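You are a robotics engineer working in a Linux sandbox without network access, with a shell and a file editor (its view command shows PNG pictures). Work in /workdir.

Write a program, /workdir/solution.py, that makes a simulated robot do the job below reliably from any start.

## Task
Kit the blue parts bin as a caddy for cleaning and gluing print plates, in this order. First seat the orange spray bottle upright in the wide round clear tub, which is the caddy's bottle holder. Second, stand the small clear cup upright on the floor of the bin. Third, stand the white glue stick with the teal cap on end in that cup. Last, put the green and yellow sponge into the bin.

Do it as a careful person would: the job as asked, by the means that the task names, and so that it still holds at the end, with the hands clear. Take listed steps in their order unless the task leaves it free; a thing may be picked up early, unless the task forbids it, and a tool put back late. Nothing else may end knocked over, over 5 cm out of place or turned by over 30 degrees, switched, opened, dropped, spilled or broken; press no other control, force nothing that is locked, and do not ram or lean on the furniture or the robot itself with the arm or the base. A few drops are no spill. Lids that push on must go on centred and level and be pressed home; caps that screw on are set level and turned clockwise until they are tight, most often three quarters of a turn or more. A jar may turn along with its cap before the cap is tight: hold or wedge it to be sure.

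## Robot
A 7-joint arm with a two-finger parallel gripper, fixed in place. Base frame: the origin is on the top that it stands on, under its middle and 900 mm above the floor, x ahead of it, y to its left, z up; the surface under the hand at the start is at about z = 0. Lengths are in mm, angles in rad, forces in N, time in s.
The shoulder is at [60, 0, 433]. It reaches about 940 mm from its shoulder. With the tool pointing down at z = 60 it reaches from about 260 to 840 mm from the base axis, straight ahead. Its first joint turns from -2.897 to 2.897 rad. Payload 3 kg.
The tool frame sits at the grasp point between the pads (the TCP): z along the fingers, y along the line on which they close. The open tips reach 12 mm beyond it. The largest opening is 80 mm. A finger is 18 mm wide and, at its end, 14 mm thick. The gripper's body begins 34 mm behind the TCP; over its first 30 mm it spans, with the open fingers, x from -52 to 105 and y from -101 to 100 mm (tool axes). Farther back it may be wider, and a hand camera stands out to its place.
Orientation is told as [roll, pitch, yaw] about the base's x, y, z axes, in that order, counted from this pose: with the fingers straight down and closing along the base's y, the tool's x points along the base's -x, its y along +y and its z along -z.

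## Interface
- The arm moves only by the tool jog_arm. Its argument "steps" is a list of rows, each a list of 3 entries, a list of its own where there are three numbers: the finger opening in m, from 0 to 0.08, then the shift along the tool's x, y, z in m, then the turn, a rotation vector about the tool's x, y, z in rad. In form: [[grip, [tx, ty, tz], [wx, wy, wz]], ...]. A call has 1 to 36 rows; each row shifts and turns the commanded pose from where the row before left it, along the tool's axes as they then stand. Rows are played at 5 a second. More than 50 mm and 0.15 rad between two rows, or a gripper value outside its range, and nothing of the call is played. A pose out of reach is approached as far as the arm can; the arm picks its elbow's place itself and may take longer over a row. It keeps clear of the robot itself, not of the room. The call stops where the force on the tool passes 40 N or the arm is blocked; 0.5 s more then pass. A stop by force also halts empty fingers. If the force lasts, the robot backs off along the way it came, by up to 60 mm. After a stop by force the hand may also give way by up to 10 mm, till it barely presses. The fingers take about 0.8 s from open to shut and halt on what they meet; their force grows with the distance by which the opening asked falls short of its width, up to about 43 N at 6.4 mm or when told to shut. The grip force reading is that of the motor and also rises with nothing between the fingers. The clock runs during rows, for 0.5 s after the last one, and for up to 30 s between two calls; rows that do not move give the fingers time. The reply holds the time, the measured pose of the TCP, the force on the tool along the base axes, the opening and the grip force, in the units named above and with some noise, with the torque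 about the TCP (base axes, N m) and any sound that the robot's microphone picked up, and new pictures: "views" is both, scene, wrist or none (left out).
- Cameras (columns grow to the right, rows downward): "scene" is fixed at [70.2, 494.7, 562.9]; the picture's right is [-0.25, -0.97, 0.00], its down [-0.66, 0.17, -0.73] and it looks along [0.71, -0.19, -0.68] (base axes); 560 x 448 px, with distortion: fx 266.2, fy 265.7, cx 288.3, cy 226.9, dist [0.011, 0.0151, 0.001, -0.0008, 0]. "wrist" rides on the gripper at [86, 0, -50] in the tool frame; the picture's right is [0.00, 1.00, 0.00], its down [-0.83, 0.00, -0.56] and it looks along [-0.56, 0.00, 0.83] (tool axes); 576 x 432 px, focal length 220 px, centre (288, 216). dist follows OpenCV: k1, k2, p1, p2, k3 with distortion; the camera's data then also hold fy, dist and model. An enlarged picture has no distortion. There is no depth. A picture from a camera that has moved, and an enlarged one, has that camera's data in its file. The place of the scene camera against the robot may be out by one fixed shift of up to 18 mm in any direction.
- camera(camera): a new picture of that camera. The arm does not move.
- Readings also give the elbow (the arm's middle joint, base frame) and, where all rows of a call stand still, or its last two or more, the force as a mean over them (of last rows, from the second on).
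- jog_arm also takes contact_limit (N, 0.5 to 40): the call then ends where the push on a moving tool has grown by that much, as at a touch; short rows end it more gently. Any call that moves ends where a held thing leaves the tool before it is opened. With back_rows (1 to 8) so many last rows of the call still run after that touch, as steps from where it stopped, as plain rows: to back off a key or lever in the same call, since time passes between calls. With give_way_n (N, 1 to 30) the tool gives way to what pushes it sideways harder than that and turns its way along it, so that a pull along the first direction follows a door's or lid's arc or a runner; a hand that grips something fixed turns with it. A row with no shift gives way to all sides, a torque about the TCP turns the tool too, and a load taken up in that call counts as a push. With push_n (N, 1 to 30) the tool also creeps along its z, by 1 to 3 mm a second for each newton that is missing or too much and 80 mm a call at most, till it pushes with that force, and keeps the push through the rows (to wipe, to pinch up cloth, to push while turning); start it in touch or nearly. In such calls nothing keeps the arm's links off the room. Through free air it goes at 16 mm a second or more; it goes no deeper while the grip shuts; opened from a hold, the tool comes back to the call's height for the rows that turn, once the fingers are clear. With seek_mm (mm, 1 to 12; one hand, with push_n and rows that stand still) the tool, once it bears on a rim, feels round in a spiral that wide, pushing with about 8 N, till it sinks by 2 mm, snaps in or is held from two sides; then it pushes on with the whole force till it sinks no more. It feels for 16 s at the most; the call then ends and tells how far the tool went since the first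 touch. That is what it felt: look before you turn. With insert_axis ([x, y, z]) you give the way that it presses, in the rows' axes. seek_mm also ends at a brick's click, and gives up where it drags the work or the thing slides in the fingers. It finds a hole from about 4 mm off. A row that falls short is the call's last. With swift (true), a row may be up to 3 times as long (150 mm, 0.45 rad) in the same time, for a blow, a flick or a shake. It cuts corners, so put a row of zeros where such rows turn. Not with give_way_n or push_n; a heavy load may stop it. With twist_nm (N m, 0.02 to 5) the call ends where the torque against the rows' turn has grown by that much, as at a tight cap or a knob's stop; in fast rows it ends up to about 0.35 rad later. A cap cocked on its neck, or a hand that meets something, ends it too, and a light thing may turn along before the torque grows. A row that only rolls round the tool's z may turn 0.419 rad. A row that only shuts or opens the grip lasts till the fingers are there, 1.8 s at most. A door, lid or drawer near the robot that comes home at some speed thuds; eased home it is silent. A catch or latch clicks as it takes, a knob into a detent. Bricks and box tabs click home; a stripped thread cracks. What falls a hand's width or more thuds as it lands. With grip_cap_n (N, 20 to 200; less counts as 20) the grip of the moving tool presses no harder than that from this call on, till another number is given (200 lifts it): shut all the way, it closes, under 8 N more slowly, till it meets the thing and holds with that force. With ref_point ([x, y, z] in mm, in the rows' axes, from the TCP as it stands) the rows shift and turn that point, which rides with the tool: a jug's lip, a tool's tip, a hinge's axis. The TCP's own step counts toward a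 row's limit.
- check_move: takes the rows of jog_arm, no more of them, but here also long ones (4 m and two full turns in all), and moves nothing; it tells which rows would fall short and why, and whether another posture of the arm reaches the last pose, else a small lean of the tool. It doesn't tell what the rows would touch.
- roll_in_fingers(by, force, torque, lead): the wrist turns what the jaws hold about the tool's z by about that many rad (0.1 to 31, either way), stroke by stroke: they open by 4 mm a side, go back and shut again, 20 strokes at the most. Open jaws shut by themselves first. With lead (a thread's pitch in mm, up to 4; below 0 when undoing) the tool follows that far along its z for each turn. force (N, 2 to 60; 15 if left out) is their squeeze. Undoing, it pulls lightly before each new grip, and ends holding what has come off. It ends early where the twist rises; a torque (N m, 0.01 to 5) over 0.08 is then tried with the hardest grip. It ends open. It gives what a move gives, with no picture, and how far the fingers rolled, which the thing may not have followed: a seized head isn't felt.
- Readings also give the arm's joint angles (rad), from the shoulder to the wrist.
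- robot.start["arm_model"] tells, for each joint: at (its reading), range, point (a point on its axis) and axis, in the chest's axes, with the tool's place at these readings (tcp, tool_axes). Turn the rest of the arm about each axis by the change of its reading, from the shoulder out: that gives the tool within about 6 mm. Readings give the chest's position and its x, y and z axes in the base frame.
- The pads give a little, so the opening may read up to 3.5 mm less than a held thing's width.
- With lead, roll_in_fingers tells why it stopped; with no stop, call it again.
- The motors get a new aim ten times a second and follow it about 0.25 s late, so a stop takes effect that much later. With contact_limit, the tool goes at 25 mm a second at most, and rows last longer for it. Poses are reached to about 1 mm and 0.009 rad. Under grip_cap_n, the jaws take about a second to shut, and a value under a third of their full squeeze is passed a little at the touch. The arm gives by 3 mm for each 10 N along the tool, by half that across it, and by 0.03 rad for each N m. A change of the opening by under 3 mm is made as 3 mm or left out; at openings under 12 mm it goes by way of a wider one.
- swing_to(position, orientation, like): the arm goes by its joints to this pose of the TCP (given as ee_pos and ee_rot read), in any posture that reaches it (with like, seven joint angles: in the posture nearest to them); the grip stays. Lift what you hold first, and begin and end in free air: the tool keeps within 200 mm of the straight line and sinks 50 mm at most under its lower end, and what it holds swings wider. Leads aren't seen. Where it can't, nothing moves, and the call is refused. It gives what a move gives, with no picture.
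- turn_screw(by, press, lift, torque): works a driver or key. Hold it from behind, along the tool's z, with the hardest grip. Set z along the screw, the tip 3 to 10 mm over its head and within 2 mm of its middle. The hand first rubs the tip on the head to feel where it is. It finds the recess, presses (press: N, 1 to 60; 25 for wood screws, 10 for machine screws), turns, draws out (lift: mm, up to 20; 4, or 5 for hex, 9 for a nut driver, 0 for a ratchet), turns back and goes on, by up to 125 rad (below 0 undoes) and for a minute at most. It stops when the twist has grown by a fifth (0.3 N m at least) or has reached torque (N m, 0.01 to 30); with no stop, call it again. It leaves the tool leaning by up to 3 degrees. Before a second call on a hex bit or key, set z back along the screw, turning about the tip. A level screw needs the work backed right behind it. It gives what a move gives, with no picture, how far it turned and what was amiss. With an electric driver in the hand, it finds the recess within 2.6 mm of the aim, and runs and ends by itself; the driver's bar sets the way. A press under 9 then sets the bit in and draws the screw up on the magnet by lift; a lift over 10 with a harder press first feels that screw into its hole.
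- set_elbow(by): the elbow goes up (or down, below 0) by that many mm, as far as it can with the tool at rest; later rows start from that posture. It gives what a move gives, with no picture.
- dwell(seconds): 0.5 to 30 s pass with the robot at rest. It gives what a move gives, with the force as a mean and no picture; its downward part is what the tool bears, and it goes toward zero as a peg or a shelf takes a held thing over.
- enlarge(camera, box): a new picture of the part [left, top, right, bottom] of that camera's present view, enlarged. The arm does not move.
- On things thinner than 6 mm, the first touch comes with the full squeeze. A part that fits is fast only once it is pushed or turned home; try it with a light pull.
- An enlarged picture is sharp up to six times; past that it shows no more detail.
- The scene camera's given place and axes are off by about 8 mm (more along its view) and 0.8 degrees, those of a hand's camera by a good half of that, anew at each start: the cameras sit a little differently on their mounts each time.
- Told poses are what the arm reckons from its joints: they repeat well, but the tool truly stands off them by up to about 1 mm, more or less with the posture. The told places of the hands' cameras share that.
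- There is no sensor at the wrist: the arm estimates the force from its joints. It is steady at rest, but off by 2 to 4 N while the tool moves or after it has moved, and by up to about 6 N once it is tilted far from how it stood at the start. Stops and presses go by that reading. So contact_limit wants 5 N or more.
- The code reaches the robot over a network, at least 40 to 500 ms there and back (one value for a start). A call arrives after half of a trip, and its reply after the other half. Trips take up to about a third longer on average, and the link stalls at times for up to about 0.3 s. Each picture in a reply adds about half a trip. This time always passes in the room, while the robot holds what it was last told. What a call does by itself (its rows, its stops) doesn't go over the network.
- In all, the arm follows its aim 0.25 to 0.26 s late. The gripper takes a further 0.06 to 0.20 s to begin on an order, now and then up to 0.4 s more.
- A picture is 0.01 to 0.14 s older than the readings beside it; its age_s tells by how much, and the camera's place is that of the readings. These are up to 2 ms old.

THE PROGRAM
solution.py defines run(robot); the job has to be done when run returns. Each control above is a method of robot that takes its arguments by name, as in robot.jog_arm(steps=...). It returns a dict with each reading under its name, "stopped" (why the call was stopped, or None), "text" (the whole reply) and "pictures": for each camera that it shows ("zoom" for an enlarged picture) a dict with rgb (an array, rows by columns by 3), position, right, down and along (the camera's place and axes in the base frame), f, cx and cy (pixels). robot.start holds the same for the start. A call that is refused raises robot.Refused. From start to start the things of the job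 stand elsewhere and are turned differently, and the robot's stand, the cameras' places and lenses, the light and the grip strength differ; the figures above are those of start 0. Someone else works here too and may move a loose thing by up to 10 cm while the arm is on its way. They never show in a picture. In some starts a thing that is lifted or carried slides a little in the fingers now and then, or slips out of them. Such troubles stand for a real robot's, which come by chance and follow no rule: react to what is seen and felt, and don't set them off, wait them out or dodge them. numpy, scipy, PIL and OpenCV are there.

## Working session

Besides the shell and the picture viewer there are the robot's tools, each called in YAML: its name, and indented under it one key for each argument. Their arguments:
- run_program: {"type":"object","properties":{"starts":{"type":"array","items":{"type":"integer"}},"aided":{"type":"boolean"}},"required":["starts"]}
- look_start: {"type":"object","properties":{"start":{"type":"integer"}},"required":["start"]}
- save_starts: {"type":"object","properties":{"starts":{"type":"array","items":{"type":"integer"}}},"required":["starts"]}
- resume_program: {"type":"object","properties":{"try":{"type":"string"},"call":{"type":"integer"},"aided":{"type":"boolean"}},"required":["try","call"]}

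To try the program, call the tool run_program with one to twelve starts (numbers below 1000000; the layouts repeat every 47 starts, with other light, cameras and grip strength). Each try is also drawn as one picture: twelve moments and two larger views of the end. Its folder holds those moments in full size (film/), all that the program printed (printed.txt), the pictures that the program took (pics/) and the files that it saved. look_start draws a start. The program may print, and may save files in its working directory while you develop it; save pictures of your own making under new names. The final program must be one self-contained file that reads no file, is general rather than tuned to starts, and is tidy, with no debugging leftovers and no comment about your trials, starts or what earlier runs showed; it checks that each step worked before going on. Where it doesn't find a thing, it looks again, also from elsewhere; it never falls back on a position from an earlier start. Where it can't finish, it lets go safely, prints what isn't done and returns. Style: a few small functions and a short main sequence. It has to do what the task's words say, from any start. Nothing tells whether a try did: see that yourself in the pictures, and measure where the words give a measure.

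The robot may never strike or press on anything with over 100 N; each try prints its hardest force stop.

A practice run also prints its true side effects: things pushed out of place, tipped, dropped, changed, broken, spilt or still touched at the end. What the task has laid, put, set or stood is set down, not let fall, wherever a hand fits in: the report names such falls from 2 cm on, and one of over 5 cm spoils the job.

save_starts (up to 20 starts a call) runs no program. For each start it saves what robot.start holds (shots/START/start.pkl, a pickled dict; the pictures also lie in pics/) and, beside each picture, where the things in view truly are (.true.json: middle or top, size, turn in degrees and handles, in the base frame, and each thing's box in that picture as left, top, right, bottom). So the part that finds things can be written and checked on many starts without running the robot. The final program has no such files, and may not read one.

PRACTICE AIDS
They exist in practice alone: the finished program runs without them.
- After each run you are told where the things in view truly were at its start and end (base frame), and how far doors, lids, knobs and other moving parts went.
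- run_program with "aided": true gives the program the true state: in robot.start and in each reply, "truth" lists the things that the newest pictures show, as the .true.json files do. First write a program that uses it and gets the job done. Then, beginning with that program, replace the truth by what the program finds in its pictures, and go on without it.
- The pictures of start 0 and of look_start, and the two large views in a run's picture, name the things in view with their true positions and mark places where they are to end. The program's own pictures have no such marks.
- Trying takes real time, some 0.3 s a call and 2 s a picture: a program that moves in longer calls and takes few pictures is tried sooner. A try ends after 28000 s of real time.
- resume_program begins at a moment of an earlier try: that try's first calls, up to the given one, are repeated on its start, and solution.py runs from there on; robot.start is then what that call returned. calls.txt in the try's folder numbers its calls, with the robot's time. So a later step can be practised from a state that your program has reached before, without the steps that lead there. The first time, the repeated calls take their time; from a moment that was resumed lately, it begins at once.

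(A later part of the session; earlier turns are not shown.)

run_program:
  starts: [1047,1048,1049,1050,1051,1052,1053,1054]

```text
start 1047: the program ran to its end; ended at 663 s after 285 calls; force stops 0; side effects: none; picture: runs/048_start1047/film.png
truly, at the start (base frame, mm): alcohol spray bottle middle [388.0, 315.0, 112.0], turned -135.0 degrees; sample tub middle [636.0, 212.0, 45.0], turned -135.0 degrees; rinsing cup middle [397.0, 438.0, 43.0], turned -50.0 degrees; sample bin top [672.0, 248.0, 4.0], turned -45.0 degrees; glue stick middle [391.0, 220.0, 49.0], turned -150.0 degrees; sponge middle [488.0, 205.0, 16.0]; parts bin middle [672.0, 248.0, 63.0], turned -45.0 degrees; chick figurine middle [532.0, 289.0, 20.0], turned -105.0 degrees; fox figurine middle [563.0, 327.0, 25.0], turned -145.0 degrees; sanding block middle [424.0, 113.0, 15.0], turned -47.0 degrees; penguin figurine middle [606.0, 368.0, 27.0], turned -115.0 degrees
truly, at the end (base frame, mm): alcohol spray bottle middle [635.0, 201.0, 120.0], turned 120.0 degrees; sample tub middle [636.0, 212.0, 45.0], turned -135.0 degrees; rinsing cup middle [701.0, 316.0, 47.0], turned -80.0 degrees; sample bin top [672.0, 248.0, 4.0], turned -45.0 degrees; glue stick middle [701.0, 315.0, 57.0], turned -143.0 degrees; sponge middle [725.0, 256.0, 52.0]; parts bin middle [672.0, 248.0, 63.0], turned -45.0 degrees; small spray bottle trigger middle [650.0, 174.0, 188.0], turned to -0.0 degrees (shut 0.0, open 20.0); penguin figurine middle [606.0, 368.0, 27.0], turned -115.0 degrees; fox figurine middle [563.0, 327.0, 25.0], turned -145.0 degrees; gnome figurine middle [648.0, 405.0, 37.0], turned -150.0 degrees; chick figurine middle [532.0, 289.0, 20.0],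 turned -105.0 degrees; owl figurine middle [684.0, 446.0, 30.0], turned -125.0 degrees; printed box lid middle [552.0, 85.0, 11.0], turned -135.0 degrees; scrap tin middle [661.0, 32.0, 30.0], turned -135.0 degrees; sanding block middle [424.0, 113.0, 15.0], turned -47.0 degrees
truly, parts that move: kitchen scale tare button slides from 0 (shut) to 2 (open) mm: -0 at the start, -0 to -0 on the way, -0 at the end; small spray bottle trigger turns from 0 (shut) to 20 (open) degrees: -0 at the start, -0 to -0 on the way, -0 at the end

start 1048: the program ran to its end; ended at 680 s after 266 calls; force stops 0; side effects: none; picture: runs/048_start1048/film.png
truly, at the start (base frame, mm): alcohol spray bottle middle [739.0, 60.0, 112.0], turned -126.0 degrees; sample tub middle [600.0, -300.0, 45.0], turned 180.0 degrees; rinsing cup middle [535.0, -41.0, 43.0], turned 18.0 degrees; sample bin top [650.0, -300.0, 4.0], turned -90.0 degrees; glue stick middle [268.0, 26.0, 49.0], turned 10.0 degrees; sponge middle [401.0, -80.0, 16.0]; parts bin middle [650.0, -300.0, 63.0], turned -90.0 degrees; filament spool middle [450.0, -596.0, 563.0], turned 180.0 degrees; sanding block middle [380.0, -220.0, 15.0], turned -92.0 degrees; squirrel figurine middle [316.0, -349.0, 28.0], turned 130.0 degrees; printed box lid middle [450.0, -330.0, 11.0], turned 180.0 degrees; plastic scraper middle [312.0, -225.0, 6.0], turned 180.0 degrees
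truly, at the end (base frame, mm): alcohol spray bottle middle [602.0, -286.0, 120.0], turned -114.0 degrees; sample tub middle [600.0, -300.0, 45.0], turned -180.0 degrees; rinsing cup middle [718.0, -270.0, 47.0], turned -15.0 degrees; sample bin top [650.0, -300.0, 4.0], turned -90.0 degrees; glue stick middle [721.0, -271.0, 57.0], turned -117.0 degrees; sponge middle [694.0, -326.0, 52.0]; parts bin middle [650.0, -300.0, 63.0], turned -90.0 degrees; small spray bottle trigger middle [615.0, -259.0, 188.0], turned to -0.0 degrees (shut 0.0, open 20.0); penguin figurine middle [689.0, -169.0, 27.0], turned -160.0 degrees; gnome figurine middle [745.0, -172.0, 37.0], turned 165.0 degrees; fox figurine middle [629.0, -168.0, 25.0], turned 170.0 degrees; chick figurine middle [580.0, -172.0, 20.0], turned -150.0 degrees; owl figurine middle [799.0, -168.0, 30.0], turned -170.0 degrees; printed box lid middle [450.0, -330.0, 11.0], turned 180.0 degrees; scrap tin middle [490.0, -445.0, 30.0], turned 180.0 degrees; sanding block middle [380.0, -220.0, 15.0], turned -92.0 degrees
truly, parts that move: kitchen scale tare button slides from 0 (shut) to 2 (open) mm: -0 at the start, -0 to -0 on the way, -0 at the end; small spray bottle trigger turns from 0 (shut) to 20 (open) degrees: -0 at the start, -0 to -0 on the way, -0 at the end

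start 1049: the program ran to its end; ended at 576 s after 231 calls; force stops 0; side effects: none; picture: runs/048_start1049/film.png
truly, at the start (base frame, mm): alcohol spray bottle middle [448.0, -440.0, 112.0], turned 26.0 degrees; sample tub middle [283.0, -707.0, 45.0], turned 135.0 degrees; rinsing cup middle [588.0, -672.0, 43.0], turned -138.0 degrees; sample bin top [318.0, -742.0, 4.0], turned -135.0 degrees; glue stick middle [237.0, -190.0, 49.0], turned 79.0 degrees; sponge middle [276.0, -559.0, 16.0]; parts bin middle [318.0, -742.0, 63.0], turned -135.0 degrees; small spray bottle trigger middle [421.0, -454.0, 180.0], turned to -0.0 degrees (shut 0.0, open 20.0); plastic scraper middle [132.0, -450.0, 6.0], turned 135.0 degrees; kitchen scale tare button middle [33.0, -300.0, 19.0], slid to -0.0 (shut 0.0, open 2.0); sanding block middle [184.0, -495.0, 15.0], turned -137.0 degrees; kitchen scale middle [11.0, -400.0, 9.0], turned 135.0 degrees; squirrel figurine middle [48.0, -541.0, 28.0], turned 85.0 degrees; cracked print middle [-13.0, -244.0, 17.0], turned 150.0 degrees; cracked print middle [-69.0, -299.0, 14.0], turned 115.0 degrees; printed box lid middle [156.0, -622.0, 11.0], turned 135.0 degrees
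truly, at the end (base frame, mm): alcohol spray bottle middle [244.0, -672.0, 120.0], turned 15.0 degrees; sample tub middle [256.0, -674.0, 45.0], turned 138.0 degrees; rinsing cup middle [654.0, -736.0, 43.0], turned -139.0 degrees; sample bin top [293.0, -705.0, 4.0], turned -135.0 degrees; glue stick middle [237.0, -190.0, 49.0], turned 79.0 degrees; sponge middle [277.0, -544.0, 16.0]; parts bin middle [293.0, -705.0, 63.0], turned -135.0 degrees; gnome figurine middle [476.0, -719.0, 37.0], turned 120.0 degrees; penguin figurine middle [438.0, -677.0, 27.0], turned 155.0 degrees; owl figurine middle [517.0, -755.0, 30.0], turned 145.0 degrees; fox figurine middle [397.0, -634.0, 25.0], turned 125.0 degrees; chick figurine middle [359.0, -602.0, 20.0], turned 165.0 degrees
truly, parts that move: small spray bottle trigger turns from 0 (shut) to 20 (open) degrees: -0 at the start, -0 to -0 on the way, -0 at the end; kitchen scale tare button slides from 0 (shut) to 2 (open) mm: -0 at the start, -0 to -0 on the way, -0 at the end
Stopped: the cup did not get to its place
Not done: stand the cup in the bin
Not done: stand the glue stick in the cup
Not done: put the sponge into the bin

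start 1050: the program ran to its end; ended at 533 s after 261 calls; force stops 0; side effects: none; picture: runs/048_start1050/film.png
truly, at the start (base frame, mm): alcohol spray bottle middle [284.0, 241.0, 112.0], turned -144.0 degrees; sample tub middle [707.0, 283.0, 45.0], turned -135.0 degrees; rinsing cup middle [665.0, 568.0, 43.0], turned -125.0 degrees; sample bin top [742.0, 318.0, 4.0], turned -45.0 degrees; glue stick middle [311.0, 170.0, 49.0], turned -50.0 degrees; sponge middle [559.0, 276.0, 16.0]; parts bin middle [742.0, 318.0, 63.0], turned -45.0 degrees; small spray bottle trigger middle [309.0, 259.0, 180.0], turned to -0.0 degrees (shut 0.0, open 20.0); sanding block middle [495.0, 184.0, 15.0], turned -47.0 degrees; plastic scraper middle [450.0, 132.0, 6.0], turned -135.0 degrees; chick figurine middle [602.0, 359.0, 20.0], turned -105.0 degrees
truly, at the end (base frame, mm): alcohol spray bottle middle [707.0, 273.0, 120.0], turned 120.0 degrees; sample tub middle [707.0, 283.0, 45.0], turned -135.0 degrees; rinsing cup middle [768.0, 387.0, 47.0], turned 178.0 degrees; sample bin top [742.0, 318.0, 4.0], turned -45.0 degrees; glue stick middle [769.0, 385.0, 57.0], turned 159.0 degrees; sponge middle [795.0, 327.0, 52.0]; parts bin middle [742.0, 318.0, 63.0], turned -45.0 degrees; small spray bottle trigger middle [722.0, 246.0, 188.0], turned to -0.0 degrees (shut 0.0, open 20.0); penguin figurine middle [677.0, 439.0, 27.0], turned -115.0 degrees; fox figurine middle [634.0, 398.0, 25.0], turned -145.0 degrees; gnome figurine middle [719.0, 476.0, 37.0], turned -150.0 degrees; chick figurine middle [602.0, 359.0, 20.0], turned -105.0 degrees; owl figurine middle [755.0, 517.0, 30.0], turned -125.0 degrees; printed box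 lid middle [622.0, 156.0, 11.0], turned -135.0 degrees; scrap tin middle [732.0, 103.0, 30.0], turned -135.0 degrees; sanding block middle [495.0, 184.0, 15.0], turned -47.0 degrees
truly, parts that move: small spray bottle trigger turns from 0 (shut) to 20 (open) degrees: -0 at the start, -0 to -0 on the way, -0 at the end; kitchen scale tare button slides from 0 (shut) to 2 (open) mm: -0 at the start, -0 to -0 on the way, -0 at the end; green gear turns from 0 (shut) to 360 (open) degrees: -0 at the start, -0 to -0 on the way, -0 at the end; green gear turns from 0 (shut) to 360 (open) degrees: -0 at the start, -0 to -0 on the way, -0 at the end; green gear turns from 0 (shut) to 360 (open) degrees: -0 at the start, -0 to -0 on the way, -0 at the end

start 1051: the program ran to its end; ended at 687 s after 290 calls; force stops 0; side effects: none; picture: runs/048_start1051/film.png
truly, at the start (base frame, mm): alcohol spray bottle middle [641.0, 100.0, 112.0], turned 27.0 degrees; sample tub middle [750.0, -250.0, 45.0], turned 180.0 degrees; rinsing cup middle [916.0, 82.0, 43.0], turned -34.0 degrees; sample bin top [800.0, -250.0, 4.0], turned -90.0 degrees; glue stick middle [385.0, 62.0, 49.0], turned -9.0 degrees; sponge middle [446.0, -29.0, 16.0]; parts bin middle [800.0, -250.0, 63.0], turned -90.0 degrees; squirrel figurine middle [466.0, -299.0, 28.0], turned 130.0 degrees; kitchen scale middle [340.0, -225.0, 9.0], turned 180.0 degrees; plastic scraper middle [462.0, -175.0, 6.0], turned 180.0 degrees; sanding block middle [530.0, -170.0, 15.0], turned -92.0 degrees; filament spool middle [600.0, -546.0, 563.0], turned 180.0 degrees; kitchen scale tare button middle [285.0, -139.0, 19.0], slid to -0.0 (shut 0.0, open 2.0); filament spool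 middle [330.0, -470.0, 34.0], turned -160.0 degrees; printed box lid middle [600.0, -280.0, 11.0], turned 180.0 degrees; toy sailboat middle [214.0, -287.0, 24.0], turned -170.0 degrees
truly, at the end (base frame, mm): alcohol spray bottle middle [701.0, -254.0, 120.0], turned 61.0 degrees; sample tub middle [708.0, -249.0, 45.0], turned -177.0 degrees; rinsing cup middle [824.0, -217.0, 47.0], turned 162.0 degrees; sample bin top [756.0, -245.0, 4.0], turned -90.0 degrees; glue stick middle [826.0, -218.0, 57.0], turned -110.0 degrees; sponge middle [799.0, -273.0, 52.0]; parts bin middle [756.0, -245.0, 63.0], turned -90.0 degrees; small spray bottle trigger middle [686.0, -280.0, 188.0], turned to -0.0 degrees (shut 0.0, open 20.0); fox figurine middle [779.0, -118.0, 25.0], turned 170.0 degrees; chick figurine middle [730.0, -122.0, 20.0], turned -150.0 degrees; penguin figurine middle [839.0, -119.0, 27.0], turned -160.0 degrees; gnome figurine middle [895.0, -122.0, 37.0], turned 165.0 degrees; printed box lid middle [586.0, -280.0, 11.0], turned -180.0 degrees; owl figurine middle [949.0, -118.0, 30.0], turned -170.0 degrees; scrap tin middle [640.0, -395.0, 30.0], turned 180.0 degrees; sanding block middle [530.0, -170.0, 15.0], turned -92.0 degrees
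truly, parts that move: kitchen scale tare button slides from 0 (shut) to 2 (open) mm: -0 at the start, -0 to -0 on the way, -0 at the end; small spray bottle trigger turns from 0 (shut) to 20 (open) degrees: -0 at the start, -0 to -0 on the way, -0 at the end; green gear turns from 0 (shut) to 360 (open) degrees: -0 at the start, -0 to -0 on the way, -0 at the end; green gear turns from 0 (shut) to 360 (open) degrees: -0 at the start, -0 to -0 on the way, -0 at the end; green gear turns from 0 (shut) to 360 (open) degrees: -0 at the start, -0 to -0 on the way, -0 at the end; green sun gear turns from 0 (shut) to 360 (open) degrees: 0 at the start, 0 to 0 on the way, 0 at the end; green gear turns from 0 (shut) to 360 (open) degrees: -0 at the start, -0 to -0 on the way, -0 at the end

start 1052: the program ran to its end; ended at 602 s after 238 calls; force stops 0; side effects: none; picture: runs/048_start1052/film.png
truly, at the start (base frame, mm): alcohol spray bottle middle [487.0, 386.0, 112.0], turned 9.0 degrees; sample tub middle [672.0, 248.0, 45.0], turned -135.0 degrees; rinsing cup middle [520.0, 558.0, 43.0], turned 99.0 degrees; glue stick middle [275.0, 124.0, 49.0], turned -154.0 degrees; sponge middle [361.0, 287.0, 16.0]; parts bin middle [707.0, 283.0, 63.0], turned -45.0 degrees; small spray bottle trigger middle [457.0, 381.0, 180.0], turned to -0.0 degrees (shut 0.0, open 20.0)
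truly, at the end (base frame, mm): alcohol spray bottle middle [662.0, 250.0, 120.0], turned -57.0 degrees; sample tub middle [672.0, 248.0, 45.0], turned -135.0 degrees; rinsing cup middle [737.0, 352.0, 47.0], turned 77.0 degrees; sample bin top [707.0, 283.0, 4.0], turned -45.0 degrees; glue stick middle [738.0, 352.0, 57.0], turned 89.0 degrees; sponge middle [761.0, 292.0, 52.0]; parts bin middle [707.0, 283.0, 63.0], turned -45.0 degrees; small spray bottle trigger middle [645.0, 276.0, 188.0], turned to -0.0 degrees (shut 0.0, open 20.0); penguin figurine middle [642.0, 403.0, 27.0], turned -115.0 degrees; fox figurine middle [599.0, 362.0, 25.0], turned -145.0 degrees; gnome figurine middle [683.0, 441.0, 37.0], turned -150.0 degrees; chick figurine middle [567.0, 324.0, 20.0], turned -105.0 degrees; owl figurine middle [719.0, 482.0, 30.0], turned -125.0 degrees; printed box lid middle [587.0, 120.0, 11.0], turned -135.0 degrees; scrap tin middle [696.0, 67.0, 30.0], turned -135.0 degrees; print offcut middle [706.0, 50.0, 9.0], turned -123.0 degrees
truly, parts that move: small spray bottle trigger turns from 0 (shut) to 20 (open) degrees: -0 at the start, -0 to -0 on the way, -0 at the end; kitchen scale tare button slides from 0 (shut) to 2 (open) mm: -0 at the start, -0 to -0 on the way, -0 at the end

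start 1053: the program ran to its end; ended at 517 s after 227 calls; force stops 0; side effects: none; picture: runs/048_start1053/film.png
truly, at the start (base frame, mm): alcohol spray bottle middle [335.0, 251.0, 112.0], turned -176.0 degrees; sample tub middle [672.0, 248.0, 45.0], turned -135.0 degrees; rinsing cup middle [506.0, 413.0, 43.0], turned -155.0 degrees; sample bin top [707.0, 283.0, 4.0], turned -45.0 degrees; glue stick middle [399.0, 457.0, 49.0], turned 148.0 degrees; sponge middle [523.0, 241.0, 16.0]; parts bin middle [707.0, 283.0, 63.0], turned -45.0 degrees; small spray bottle trigger middle [366.0, 253.0, 180.0], turned to -0.0 degrees (shut 0.0, open 20.0)
truly, at the end (base frame, mm): alcohol spray bottle middle [673.0, 236.0, 120.0], turned 120.0 degrees; sample tub middle [672.0, 248.0, 45.0], turned -135.0 degrees; rinsing cup middle [734.0, 353.0, 47.0], turned -141.0 degrees; sample bin top [707.0, 283.0, 4.0], turned -45.0 degrees; glue stick middle [734.0, 353.0, 57.0], turned 132.0 degrees; sponge middle [754.0, 302.0, 52.0]; parts bin middle [707.0, 283.0, 63.0], turned -45.0 degrees; small spray bottle trigger middle [688.0, 209.0, 188.0], turned to -0.0 degrees (shut 0.0, open 20.0); penguin figurine middle [642.0, 403.0, 27.0], turned -115.0 degrees; gnome figurine middle [683.0, 441.0, 37.0], turned -150.0 degrees; fox figurine middle [599.0, 362.0, 25.0], turned -145.0 degrees; chick figurine middle [567.0, 324.0, 20.0], turned -105.0 degrees; owl figurine middle [719.0, 482.0, 30.0], turned -125.0 degrees; printed box lid middle [587.0, 120.0, 11.0], turned -135.0 degrees; scrap tin middle [696.0, 67.0, 30.0], turned -135.0 degrees; print offcut middle [696.0, 67.0, 9.0], turned -129.0 degrees
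truly, parts that move: small spray bottle trigger turns from 0 (shut) to 20 (open) degrees: -0 at the start, -0 to -0 on the way, -0 at the end; kitchen scale tare button slides from 0 (shut) to 2 (open) mm: -0 at the start, -0 to -0 on the way, -0 at the end

start 1054: the program ran to its end; ended at 524 s after 240 calls; force stops 0; side effects: none; picture: runs/048_start1054/film.png
truly, at the start (base frame, mm): alcohol spray bottle middle [409.0, 363.0, 112.0], turned 38.0 degrees; sample tub middle [707.0, 283.0, 45.0], turned -135.0 degrees; rinsing cup middle [422.0, 524.0, 43.0], turned 5.0 degrees; glue stick middle [269.0, 199.0, 49.0], turned -173.0 degrees; sponge middle [562.0, 247.0, 16.0]; parts bin middle [742.0, 318.0, 63.0], turned -45.0 degrees; small spray bottle trigger middle [385.0, 344.0, 180.0], turned to -0.0 degrees (shut 0.0, open 20.0)
truly, at the end (base frame, mm): alcohol spray bottle middle [698.0, 290.0, 120.0], turned -60.0 degrees; sample tub middle [707.0, 283.0, 45.0], turned -135.0 degrees; rinsing cup middle [768.0, 385.0, 47.0], turned -20.0 degrees; sample bin top [742.0, 318.0, 4.0], turned -45.0 degrees; glue stick middle [767.0, 385.0, 57.0], turned -29.0 degrees; sponge middle [795.0, 326.0, 52.0]; parts bin middle [742.0, 318.0, 63.0], turned -45.0 degrees; small spray bottle trigger middle [683.0, 316.0, 188.0], turned to -0.0 degrees (shut 0.0, open 20.0); penguin figurine middle [677.0, 439.0, 27.0], turned -115.0 degrees; fox figurine middle [634.0, 398.0, 25.0], turned -145.0 degrees; gnome figurine middle [719.0, 476.0, 37.0], turned -150.0 degrees; chick figurine middle [602.0, 359.0, 20.0], turned -105.0 degrees; owl figurine middle [755.0, 517.0, 30.0], turned -125.0 degrees; printed box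 lid middle [622.0, 156.0, 11.0], turned -135.0 degrees; scrap tin middle [732.0, 103.0, 30.0], turned -135.0 degrees; print offcut middle [741.0, 85.0, 9.0], turned -123.0 degrees
truly, parts that move: small spray bottle trigger turns from 0 (shut) to 20 (open) degrees: -0 at the start, -0 to -0 on the way, -0 at the end; kitchen scale tare button slides from 0 (shut) to 2 (open) mm: -0 at the start, -0 to -0 on the way, -0 at the end; green sun gear turns from 0 (shut) to 360 (open) degrees: 0 at the start, 0 to 0 on the way, 0 at the end
```

View /workdir/runs/048_start1049/film.png

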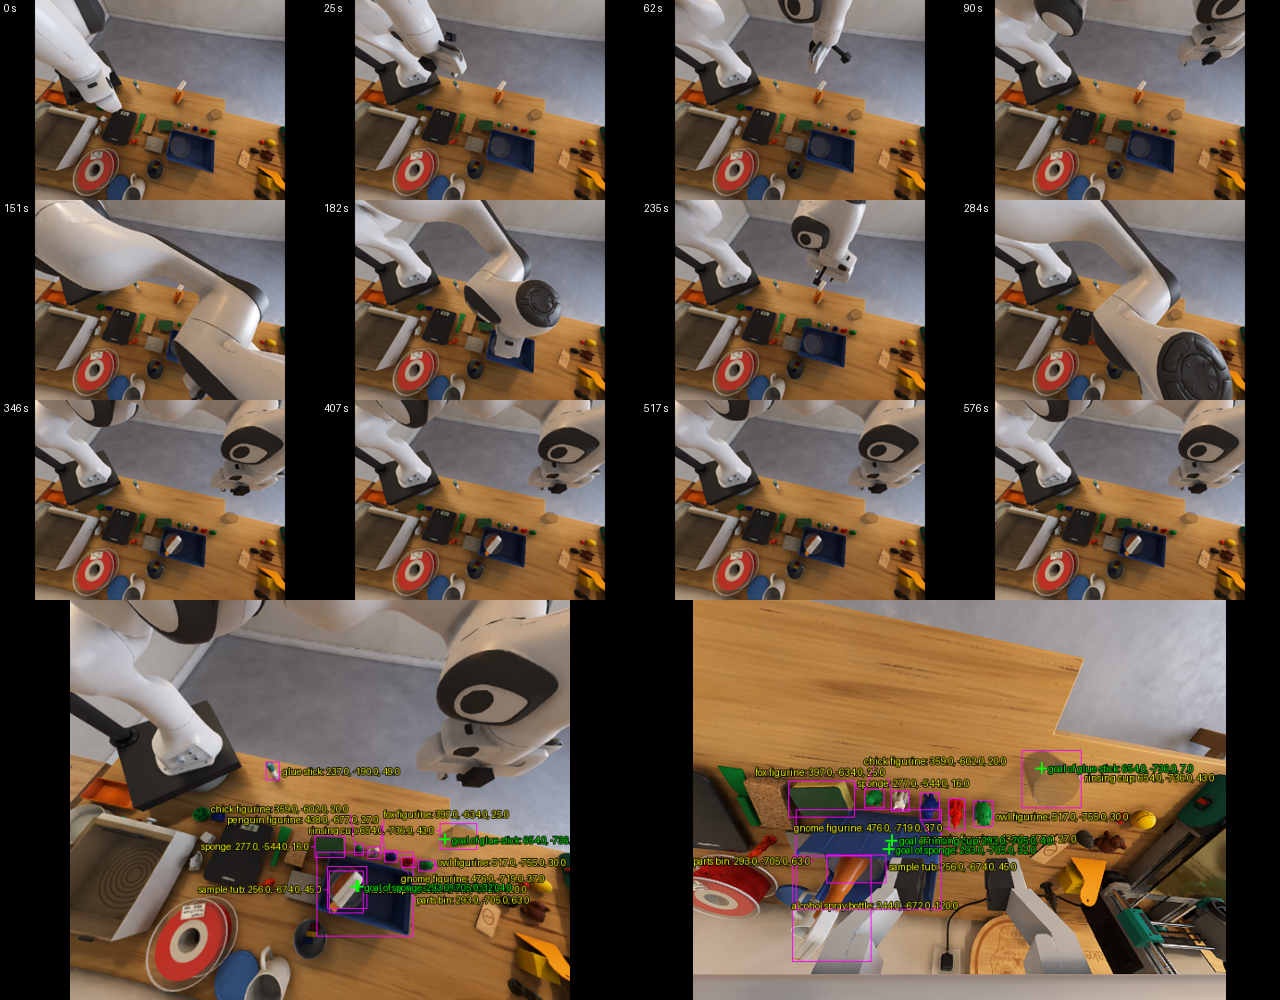

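```bash
cd /workdir && ls runs/048_start1049 runs/048_start1049/pics | head -100; cut -c1-170 runs/048_start1049/calls.txt | tail -110
```

```text
runs/048_start1049:
calls.txt
film
film.png
pics
printed.txt
solution.py

runs/048_start1049/pics:
000_scene.json
000_scene.png
000_wrist.json
000_wrist.png
005_wrist.json
005_wrist.png
009_wrist.json
009_wrist.png
014_wrist.json
014_wrist.png
019_wrist.json
019_wrist.png
024_wrist.json
024_wrist.png
029_wrist.json
029_wrist.png
034_wrist.json
034_wrist.png
039_wrist.json
039_wrist.png
046_wrist.json
046_wrist.png
051_wrist.json
051_wrist.png
058_wrist.json
058_wrist.png
063_wrist.json
063_wrist.png
068_zoom.json
068_zoom.png
073_zoom.json
073_zoom.png
080_zoom.json
080_zoom.png
084_zoom.json
084_zoom.png
086_zoom.json
086_zoom.png
100_zoom.json
100_zoom.png
105_zoom.json
105_zoom.png
109_zoom.json
109_zoom.png
114_zoom.json
114_zoom.png
116_zoom.json
116_zoom.png
121_wrist.json
121_wrist.png
124_wrist.json
124_wrist.png
135_zoom.json
135_zoom.png
140_zoom.json
140_zoom.png
144_zoom.json
144_zoom.png
151_zoom.json
151_zoom.png
153_zoom.json
153_zoom.png
158_zoom.json
158_zoom.png
161_zoom.json
161_zoom.png
166_zoom.json
166_zoom.png
170_zoom.json
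170_zoom.png
174_zoom.json
174_zoom.png
178_zoom.json
178_zoom.png
183_zoom.json
183_zoom.png
186_zoom.json
186_zoom.png
192_zoom.json
192_zoom.png
195_zoom.json
195_zoom.png
200_zoom.json
200_zoom.png
205_zoom.json
205_zoom.png
209_zoom.json
209_zoom.png
213_zoom.json
213_zoom.png
218_zoom.json
122 306.4 s jog_arm
123 313.6 s jog_arm
124 316.8 s jog_arm
125 317.9 s set_elbow
126 319.6 s jog_arm
127 319.9 s enlarge
128 321.4 s jog_arm
129 321.7 s enlarge
130 326.3 s jog_arm
131 327.7 s set_elbow
132 329.3 s jog_arm
133 329.5 s enlarge
134 336.9 s jog_arm
135 338.1 s jog_arm
136 338.4 s enlarge
137 345.7 s jog_arm
138 346.8 s set_elbow
139 348.0 s jog_arm
140 348.2 s enlarge
141 354.1 s jog_arm
142 355.7 s set_elbow
143 357.7 s jog_arm
144 358.0 s enlarge
145 365.3 s jog_arm
146 367.1 s jog_arm
147 367.4 s enlarge
148 374.8 s jog_arm
149 375.8 s set_elbow
150 378.0 s jog_arm
151 378.2 s enlarge
152 382.6 s jog_arm
153 383.7 s set_elbow
154 385.9 s jog_arm
155 386.2 s enlarge
156 393.6 s jog_arm
157 395.3 s jog_arm
158 395.6 s enlarge
159 403.0 s jog_arm
160 404.4 s set_elbow
161 405.4 s jog_arm
162 407.5 s jog_arm
163 407.8 s enlarge
164 411.5 s jog_arm
165 413.5 s jog_arm
166 413.8 s enlarge
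167 421.1 s jog_arm
168 422.1 s jog_arm
169 423.2 s set_elbow
170 424.9 s jog_arm
171 425.2 s enlarge
172 432.6 s jog_arm
173 433.9 s set_elbow
174 436.0 s jog_arm
175 436.3 s enlarge
176 440.6 s jog_arm
177 441.7 s set_elbow
178 443.9 s jog_arm
179 444.2 s enlarge
180 451.5 s jog_arm
181 452.5 s jog_arm
182 454.3 s jog_arm
183 454.5 s enlarge
184 461.9 s jog_arm
185 463.0 s set_elbow
186 465.0 s jog_arm
187 465.2 s enlarge
188 469.0 s jog_arm
189 470.1 s set_elbow
190 472.0 s jog_arm
191 472.3 s enlarge
192 479.7 s jog_arm
193 481.5 s jog_arm
194 481.7 s enlarge
195 489.1 s jog_arm
196 490.2 s set_elbow
197 492.4 s jog_arm
198 492.6 s enlarge
199 497.0 s jog_arm
200 498.1 s set_elbow
201 500.2 s jog_arm
202 500.5 s enlarge
203 507.9 s jog_arm
204 509.6 s jog_arm
205 509.9 s enlarge
206 517.3 s jog_arm
207 518.4 s set_elbow
208 520.3 s jog_arm
209 520.6 s enlarge
210 524.4 s jog_arm
211 525.4 s set_elbow
212 527.6 s jog_arm
213 527.8 s enlarge
214 535.2 s jog_arm
215 537.0 s jog_arm
216 537.2 s enlarge
217 544.6 s jog_arm
218 545.7 s set_elbow
219 547.9 s jog_arm
220 548.1 s enlarge
221 552.5 s jog_arm
222 553.6 s set_elbow
223 555.8 s jog_arm
224 556.0 s enlarge
225 563.4 s jog_arm
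226 565.2 s jog_arm
227 565.5 s enlarge
228 572.8 s jog_arm
229 573.9 s set_elbow
230 575.9 s jog_arm
231 576.1 s enlarge
```

```bash
cd /workdir && sed -n 1,420p solution.py
```

```text
"""Kit the parts bin as a caddy: bottle in the tub, cup on the floor, glue stick in the cup, sponge.

Lengths are in mm, angles in degrees unless named otherwise, and poses are 4x4 matrices in the
base frame. A grasp is the pose of the tool in the frame of the thing that it holds.
"""
from dataclasses import dataclass, field

import cv2
import numpy as np
from scipy.ndimage import map_coordinates, maximum_filter1d
from scipy.spatial.transform import Rotation


class Stuck(Exception):
    """A step cannot be finished."""


# ---------------------------------------------------------------- geometry

def pose(x=0.0, y=0.0, z=0.0, yaw=0.0, pitch=0.0, roll=0.0):
    matrix = np.eye(4)
    matrix[:3, :3] = Rotation.from_euler("xyz", [roll, pitch, yaw], degrees=True).as_matrix()
    matrix[:3, 3] = x, y, z
    return matrix


def moved(frame, points):
    return np.asarray(points, float) @ frame[:3, :3].T + frame[:3, 3]


def raised(frame, height):
    return pose(z=height) @ frame


def apart(a, b):
    return np.linalg.norm(a[:3, 3] - b[:3, 3])


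def alike(poses, other, distance, angle):
    """Which of the poses lie within about that distance and angle of the other."""
    return (abs(poses - other)[:, :3] < 3 * [np.sin(np.radians(angle))] + [distance]).all((1, 2))


def dot(a, b):
    return (a * b).sum(-1, keepdims=True)


def unit(v):
    return v / (np.linalg.norm(v, axis=-1, keepdims=True) + 1e-9)


def ring(z, rx, ry=None, x=0.0, count=24):
    angle = np.linspace(0, 2 * np.pi, count, endpoint=False)
    return np.c_[x + rx * np.cos(angle), (ry or rx) * np.sin(angle), np.full(count, z)]


def rings(*levels):
    return np.vstack([ring(*level) for level in levels])


def slab(profile, half_width):
    """Corners of an (x, z) profile drawn out to both sides along y."""
    return np.array([(x, y, z) for x, z in profile for y in (-half_width, half_width)], float)


def block(xs, ys, zs):
    return np.array([(x, y, z) for x in xs for y in ys for z in zs], float)


def pad(x, y, zs):
    """A block with its upright edges cut off."""
    return np.vstack([block((-x, x), (3 - y, y - 3), zs), block((3 - x, x - 3), (-y, y), zs)])


def cloud(corners, spacing=20):
    """Points that fill the box round the corners."""
    return block(*(np.linspace(low, high, int((high - low) / spacing) + 2)
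                   for low, high in zip(corners.min(0), corners.max(0))))


def outline(corners, spacing):
    """Evenly spaced points round the convex hull of 2D points."""
    hull = cv2.convexHull(np.float32(corners))[:, 0]
    hull = np.vstack([hull, hull[:1]])
    way = np.r_[0, np.linalg.norm(np.diff(hull, axis=0), axis=1).cumsum()]
    at = np.arange(0, way[-1], spacing)
    return np.c_[np.interp(at, way, hull[:, 0]), np.interp(at, way, hull[:, 1])]


def skirt(corners):
    """Points on the curtain that hangs from a convex part: what a descending hand must miss."""
    edge = outline(corners[:, :2], 8)
    top = corners[:, 2].max()
    return np.vstack([np.c_[edge, np.full(len(edge), z)] for z in np.arange(top, top / 3, -16)])


# ---------------------------------------------------------------- the things

DOWN = pose(pitch=180)
SPINS = np.array([pose(yaw=yaw) for yaw in range(0, 360, 15)])


def grasps(point, leans=(0,)):
    """Grasps that close along the y of `point`, lean toward its x, with the camera on either side."""
    return [point @ pose(pitch=lean) @ pose(yaw=flip) @ DOWN for lean in leans for flip in (0, 180)]


@dataclass
class Grip:
    """One way to hold a thing: the grasps, the widths it may read, the openings to come and go with, the most
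    force, the opening to close to and, if closing tips the thing toward the hand, the grasps that result."""
    grasps: list
    widths: tuple
    opening: float
    parting: float
    force: float = 20
    closed: float = 0
    settled: list = None


@dataclass(eq=False)
class Thing:
    """Convex parts as (colour, corners), with the telling one first and no colour for those not looked at;
    grips; the turns that leave its shape the same; its poses at rest, with the one it is set down in first;
    the gap kept under it when carried: should it slip, it just clears the fingers and has not far to fall."""
    name: str
    parts: list
    grips: list = field(default_factory=list)
    twins: np.ndarray = field(default_factory=lambda: SPINS[:1])
    rests: list = field(default_factory=lambda: [pose()])
    gap: float = 26

    @property
    def corners(self):
        return np.vstack([corners for _, corners in self.parts])

    @property
    def clear(self):
        return self.parts[0][0] == "clear"

    @property
    def breadth(self):
        return np.ptp(self.parts[0][1][:, :2], axis=0).max()

    def middle(self, place):
        return moved(place, self.corners.min(0) + np.ptp(self.corners, axis=0) / 2)

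    def settled(self, place):
        """The pose at rest on the bench that is most like `place`."""
        ways = np.array([spin @ rest for spin in SPINS for rest in self.rests])
        return pose(*place[:2, 3]) @ ways[(ways[:, :3, :3] * place[:3, :3]).sum((1, 2)).argmax()]


SLIGHT, FAR = (0, 5, -5, 10, -10), (18, -18, 26, -26, 35, -35, 45, -45)     # leans of the hand
FLOOR = 4           # thickness of the floors of bin, tub and cup

BOTTLE = Thing(
    "spray bottle",
    parts=[("orange", rings((0, 40, 25), (80, 41, 25.5), (134, 14))),                               # body
           ("white", np.vstack([slab([(-20, 186), (-20, 219), (43, 222), (43, 202)], 12),           # head
                                slab([(-40, 185), (-32, 212), (-22, 221), (43, 224)], 8)])),
           ("orange", block((43, 55), (-7.5, 7.5), (203, 217))),                                    # nozzle
           (None, rings((135, 14), (152, 17), (175, 17))),                                          # neck
           (None, slab([(32, 192), (42, 192), (48, 170), (46, 150), (41, 150)], 6))],               # trigger
    grips=[Grip(grasps(pose(z=200), SLIGHT) + grasps(pose(z=205), FAR[:4]) + grasps(pose(z=212), (35, -35))
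                + grasps(pose(x=-14, z=208), (-35, -45, -55)) + grasps(pose(x=-26, z=204), (-60, -70)),
                widths=(19, 30), opening=64, parting=44, force=200),
           Grip([grasp for grasp in grasps(pose(z=139, yaw=90), (75, -75, 90, -90))
                 if grasp[2, 0] < 0],       # by the neck, with the camera away from the head
                widths=(22, 40), opening=52, parting=52, force=200)],
    rests=[pose(), pose(z=26, roll=90), pose(z=26, roll=-90)], gap=42)

CUP = Thing(
    "cup",
    parts=[("clear", rings((0, 28), (85, 36.3))), ("rim", ring(85, 35.2))],
    grips=[Grip(grasps(pose(y=34.5, z=76), SLIGHT) + grasps(pose(y=34.5, z=80), FAR),
                widths=(1, 9), opening=30, parting=8),
           Grip(grasps(pose(x=6, z=60), (75, 90, 105)), widths=(45, 74), opening=80, parting=80),
           Grip([grasp for y, z in ((45, 72), (55, 68), (65, 65)) for grasp in grasps(pose(y=y, z=z, roll=-31))],
                widths=(1, 9), opening=80, parting=8, settled=3 * grasps(pose(y=34.5, z=76)))],
    twins=SPINS, rests=[pose(), pose(z=28, pitch=-84.4)], gap=32)

GLUE = Thing(
    "glue stick",
    parts=[("teal", rings((62, 12.3), (96, 12.3))), ("white", rings((0, 12), (62, 12)))],
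    grips=[Grip(grasps(pose(z=87), SLIGHT + FAR) + grasps(pose(x=6, z=80), (55, 65, 75, 90, 105)),
                widths=(19, 28), opening=56, parting=30, force=25),
           Grip(grasps(pose(x=6, z=50), (60, 75, 90, 115)) + grasps(pose(x=6, z=15), (90, 115)),
                widths=(19, 28), opening=44, parting=44, force=25)],
    twins=SPINS, rests=[pose(), pose(z=12, pitch=-90)])

SPONGE = Thing(
    "sponge",
    parts=[("yellow", pad(45, 31, (-17, 8))), ("green", pad(45, 31, (8, 16)))],
    grips=[Grip(grasps(pose(x=30, z=7), (0, 10, 20, 30)) + grasps(pose(x=8, z=7), (0, 25, -25)),
                widths=(38, 66), opening=70, parting=80, force=200, closed=40),
           Grip([grasp for y in (0, -17, 17)
                 for grasp in grasps(pose(39, y, pitch=90) @ pose(yaw=90), SLIGHT + (-45, 45))],
                widths=(15, 38), opening=60, parting=46, force=200, closed=17)],
    twins=np.array([pose(yaw=yaw, roll=roll) for yaw in (0, 180) for roll in (0, 180)]),
    rests=[pose(z=48, pitch=-90), pose(z=16.5), pose(z=16.5, roll=180), pose(z=32, roll=90)])

TUB = Thing("tub", parts=[("clear", rings((0, 51), (83, 56))), ("rim", ring(82, 55))], twins=SPINS)

BIN = Thing(
    "bin",
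    parts=[("blue", np.vstack([block((-71, 71), (-112, 112), (0,)), block((-75.5, 75.5), (-117.5, 117.5), (125,))])),
           (None, block((-72, 72), (-114, 114), (0, 125)))],
    grips=[Grip([grasp for x in (-73.5, 73.5) for y in (-85, -55, -25) for grasp in grasps(pose(x, y, 117, yaw=90))],
                widths=(1, 9), opening=26, parting=26, force=30)])


# ---------------------------------------------------------------- what the arm can reach and clear

SHOULDER = np.array([60.0, 0.0, 433.0])
UPPER_ARM, FOREARM, FOREARM_KINK = 326.6, 392.8, np.radians(12.1)
STRETCH = (222, 717)            # usable distances from the shoulder to the wrist
LAST_JOINT = (-3.6, 2.03)       # rad
HOVER = 280                     # height of the tool's point at which an empty hand clears everything
STAND = np.vstack([skirt(block((0, 150), (-215, 215), (100,))), skirt(ring(420, 85, x=60))])
HAND = [block((-20, 20), (-102, 102), (-104, -34)), block((-52, -20), (-17, 17), (-83, -41)),
        block((20, 108), (-13, 13), (-95, -44)), block((20, 68), (-68, -20), (-145, -104))]
FINGER = block((-10, 10), (0, 14.5), (-34, 12))     # bends outward toward the palm
HAND_CLOUD = np.vstack([cloud(part) for part in HAND] + [ring(z, 45, count=12) for z in range(-290, -100, 25)])
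CELL, CORNER, CELLS = 6, np.array([-60, -900]), (190, 300)      # the grid of the bench's maps


def finger_points(opening):
    """One set of corners for each finger."""
    corners = np.vstack([FINGER, block((-11, 11), (11, 26), (-34, -23))]) + (0, opening / 2, 0)
    return np.array([corners, corners * (1, -1, 1)])


def posture(tools):
    """Elbow-up posture: wrist (from the shoulder), its cross axis and the last three joints (rad)."""
    along = tools[:, :3, 2]
    flange = tools[:, :3, 3] - 207 * along - SHOULDER
    crank = unit(np.cross(along, np.cross([0, 0, 1], flange)))
    for _ in range(8):
        wrist = flange - 88 * crank
        span = np.linalg.norm(wrist, axis=1, keepdims=True)
        normal = unit(np.cross([0, 0, 1], wrist))
        cosine = (span ** 2 + FOREARM ** 2 - UPPER_ARM ** 2) / (2 * span * FOREARM)
        dip = np.arccos(cosine.clip(-1, 1)) + FOREARM_KINK
        forearm = (wrist * np.cos(dip) - np.cross(wrist, normal) * np.sin(dip)) / span
        across = unit(forearm - along * dot(forearm, along))
        crank = across * np.where(dot(across, crank) < 0, -1, 1)
    axis = np.cross(crank, along)
    twist = np.arctan2(dot(np.cross(normal, axis), forearm), dot(normal, axis))
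    bend = np.arctan2(dot(forearm, crank), dot(forearm, along))
    last = np.arctan2(dot(crank, tools[:, :3, 1]), -dot(crank, tools[:, :3, 0]))
    return wrist, axis, np.hstack([twist, bend, np.where(last > 2.35, last - 2 * np.pi, last)])


def reach_margin(tools):
    """How far each pose lies within the arm's limits; 20 or more is plenty, below 0 is outside."""
    wrist, _, joints = posture(tools)
    span = np.linalg.norm(wrist, axis=1)
    twist, bend, last = joints.T
    return np.min([2 * (span - STRETCH[0]), 2 * (STRETCH[1] - span), 30 * (1.7 - abs(twist)),
                   80 * (bend + 0.5), 80 * (2.9 - bend),
                   100 * (last - LAST_JOINT[0]), 100 * (LAST_JOINT[1] - last)], axis=0)


def box_distance(points, corners):
    low, high = corners.min(0), corners.max(0)
    beyond = abs(points - np.float32(low + high) / 2) - np.float32(high - low) / 2
    return np.sqrt((beyond.clip(min=0) ** 2).sum(-1)) + beyond.max(-1).clip(max=0)


def lowest(tools, corners):
    return (tools[:, 2, :3] @ corners.T).min(1) + tools[:, 2, 3]


def clearance(tools, opening, obstacles):
    """Least distance from the fingers, hand and wrist to the obstacle points, for each pose."""
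    result = np.full(len(tools), 99.0)
    for first in range(0, len(tools), 100):
        some = tools[first:first + 100]
        centres = some[:, :3, 3] - 60 * some[:, :3, 2]
        near = obstacles[box_distance(obstacles, centres) < 230]
        if len(near) == 0:
            continue
        local = np.float32((near - some[:, None, :3, 3]) @ some[:, :3, :3])
        gaps = [box_distance(local, part) for part in HAND]
        gaps.append(np.maximum(np.hypot(local[..., 0], local[..., 1]) - 45, abs(local[..., 2] + 195) - 92))
        local[..., 1] = abs(local[..., 1]) - opening / 2 - (-0.57 * (local[..., 2] + 4)).clip(0, 11)
        gaps.append(box_distance(local, FINGER))
        wrist, axis, _ = posture(some)
        offset = near - (SHOULDER + wrist)[:, None]
        gaps.append(np.linalg.norm(offset - dot(offset, axis[:, None]).clip(-10, 70) * axis[:, None], axis=2) - 52)
        result[first:first + 100] = np.min(gaps, axis=(0, 2))
    return result


def disc(radius):
    return cv2.getStructuringElement(cv2.MORPH_ELLIPSE, (2 * round(radius / CELL) + 1,) * 2)


def stamp(heights, things, height=None):
    """The map with the outlines of the things, given with their places, filled in."""
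    heights = heights.copy()
    for thing, place in things:
        corners = moved(place, thing.corners)
        hull = cv2.convexHull(np.int32(((corners[:, :2] - CORNER) / CELL).round())[:, ::-1].copy())
        cv2.fillConvexPoly(heights, hull, corners[:, 2].max() if height is None else height)
    return heights


def sink(heights, tools, points):
    """For each pose, how deep the deepest of the points that it carries lies under the map."""
    world = points @ tools[:, :3, :3].transpose(0, 2, 1) + tools[:, None, :3, 3]
    cells = ((world[..., :2] - CORNER) / CELL).transpose(2, 0, 1)
    return (map_coordinates(heights, cells, order=1, mode="nearest") - world[..., 2]).max(1)


def skirts(places, but):
    return np.vstack([STAND] + [skirt(moved(place, corners)) for thing, place in places.items()
                                if thing is not but for colour, corners in thing.parts if colour != "rim"])


def stand_off(tools):
    """Where the hand comes from and leaves to: straight above, or back along fingers that lean far."""
    return np.where(tools[..., 2:3, 2:3] > -0.85, tools @ pose(z=-45), raised(tools, 45))


class Room:
    """What stands in the way while one thing is handled: known things, and a height map of the rest."""

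    def __init__(self, eyes, but):
        others = sorted(((thing, place) for thing, place in eyes.places.items() if thing is not but),
                        key=lambda other: moved(other[1], other[0].corners)[:, 2].max())
        self.points = skirts(eyes.places, but)
        self.snags, self.tried = np.reshape(eyes.snags, (-1, 3)), eyes.tried
        self.clutter = cv2.dilate(eyes.clutter, disc(6))
        self.clutter_feet = cv2.GaussianBlur(self.clutter.clip(max=28), (0, 0), 1.2)
        self.relief = cv2.dilate(np.maximum(eyes.clutter, stamp(0 * eyes.clutter, others)), disc(20))

    def risk(self, tools, opening):
        """For poses that are come at from above: 1 with room to spare, more as it gets tight, infinite without."""
        fingers = np.vstack(finger_points(opening))
        body = lowest(tools, np.vstack(HAND))
        margin = np.min([reach_margin(tools), reach_margin(raised(tools, 40)) + 8, reach_margin(stand_off(tools)) + 8,
                         body - 3, 20 * (lowest(tools, fingers) - 1)], axis=0)
        fit = margin > 0
        margin[fit] = np.minimum(margin[fit], clearance(tools[fit], opening, self.points) + 2)
        risk = 1 / np.tanh(margin.clip(min=0.01) / 22) + 0.15 * np.arccos(-tools[:, 2, 2].clip(-1, 1))
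        risk += 0.012 * (55 - body).clip(min=0)
        for heights, worst in ((self.clutter, 5), (self.clutter_feet, 20)):
            depth = sink(heights, tools[fit], np.vstack([HAND_CLOUD, fingers]))
            risk[fit] += worst * np.interp(depth, (-6, 15, 50), (0, 0.6, 1))
        risk[fit] += 15 * (clearance(tools[fit], opening, self.snags) < 0)
        risk += sum(alike(tools, tried, 15, 15) for tried in self.tried)
        return np.where(margin > 0, risk, np.inf)


def within_reach(tools):
    """The poses, each shifted toward or away from the shoulder as far as the arm needs."""
    tools = tools.copy()
    for _ in range(4):
        span = np.linalg.norm(posture(tools)[0], axis=1, keepdims=True)
        outward = unit((tools[:, :3, 3] - SHOULDER) * [1, 1, 0])
        tools[:, :3, 3] += 1.1 * (span.clip(STRETCH[0], STRETCH[1] - 5) - span) * outward
    return tools


def line(start, end, step):
    """Poses after `start` on the straight way to `end`, a row's turn and `step` mm apart at most."""
    spin = Rotation.from_matrix(start[:3, :3].T @ end[:3, :3]).as_rotvec()
    count = int(max(apart(start, end) / step, np.linalg.norm(spin) / 0.14)) + 1
    share = np.arange(1, count + 1)[:, None] / count
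    tools = np.tile(start, (count, 1, 1))
    tools[:, :3, :3] = start[:3, :3] @ Rotation.from_rotvec(share * spin).as_matrix()
    tools[:, :3, 3] += share * (end - start)[:3, 3]
    return tools


def crossing(start, end, last_joint):
    """The way round the shoulder from `start` to `end`, turning in the sense that the last joint has room for."""
    ends = np.array([start[:3, 3], end[:3, 3]]) - SHOULDER
    polar = np.c_[np.hypot(ends[:, 0], ends[:, 1]), np.arctan2(ends[:, 1], ends[:, 0]), ends[:, 2]]
    change = Rotation.from_matrix(end[:3, :3] @ start[:3, :3].T)
    yaw = 2 * np.arctan2(*change.as_quat()[2:])
    tip = (Rotation.from_euler("z", -yaw) * change).as_rotvec()
    rough = polar[1, 1] - polar[0, 1] + last_joint - posture(end[None])[2][0, 2]
    yaw += 2 * np.pi * round((rough - yaw) / (2 * np.pi))
    count = int(max(apart(start, end) / 18, (abs(yaw) + np.linalg.norm(tip)) / 0.07)) + 2
    share = (1 - np.cos(np.linspace(0, np.pi, count + 1)[1:, None])) / 2
    reach, heading, height = (polar[0] + share * (polar[1] - polar[0])).T
    tools = np.tile(start, (count, 1, 1))
    turning = Rotation.from_euler("z", share * yaw) * Rotation.from_rotvec(share * tip)
    tools[:, :3, :3] = turning.as_matrix() @ start[:3, :3]
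    tools[:, :3, 3] = SHOULDER + np.c_[reach * np.cos(heading), reach * np.sin(heading), height]
    return within_reach(tools)


# ---------------------------------------------------------------- moving

class Arm:
    """The robot's moves in terms of poses; `reading` is its latest reply."""

    def __init__(self, robot):
        self.robot = robot
        self.reading = robot.start
        self.opening = 80.0
        self.grip = None

    @property
    def tool(self):
        roll, pitch, yaw = np.degrees(self.reading["ee_rot"])
        return pose(*self.reading["ee_pos"], yaw, pitch, roll) @ DOWN

    @property
    def joints(self):
        return self.reading["joint angles"]

    def jog(self, steps, **limits):
        rows = [[self.opening / 1000, (step[:3, 3] / 1000).tolist(),
                 Rotation.from_matrix(step[:3, :3]).as_rotvec().tolist()] for step in steps]
        self.reading = self.robot.jog_arm(steps=rows, **limits)
```

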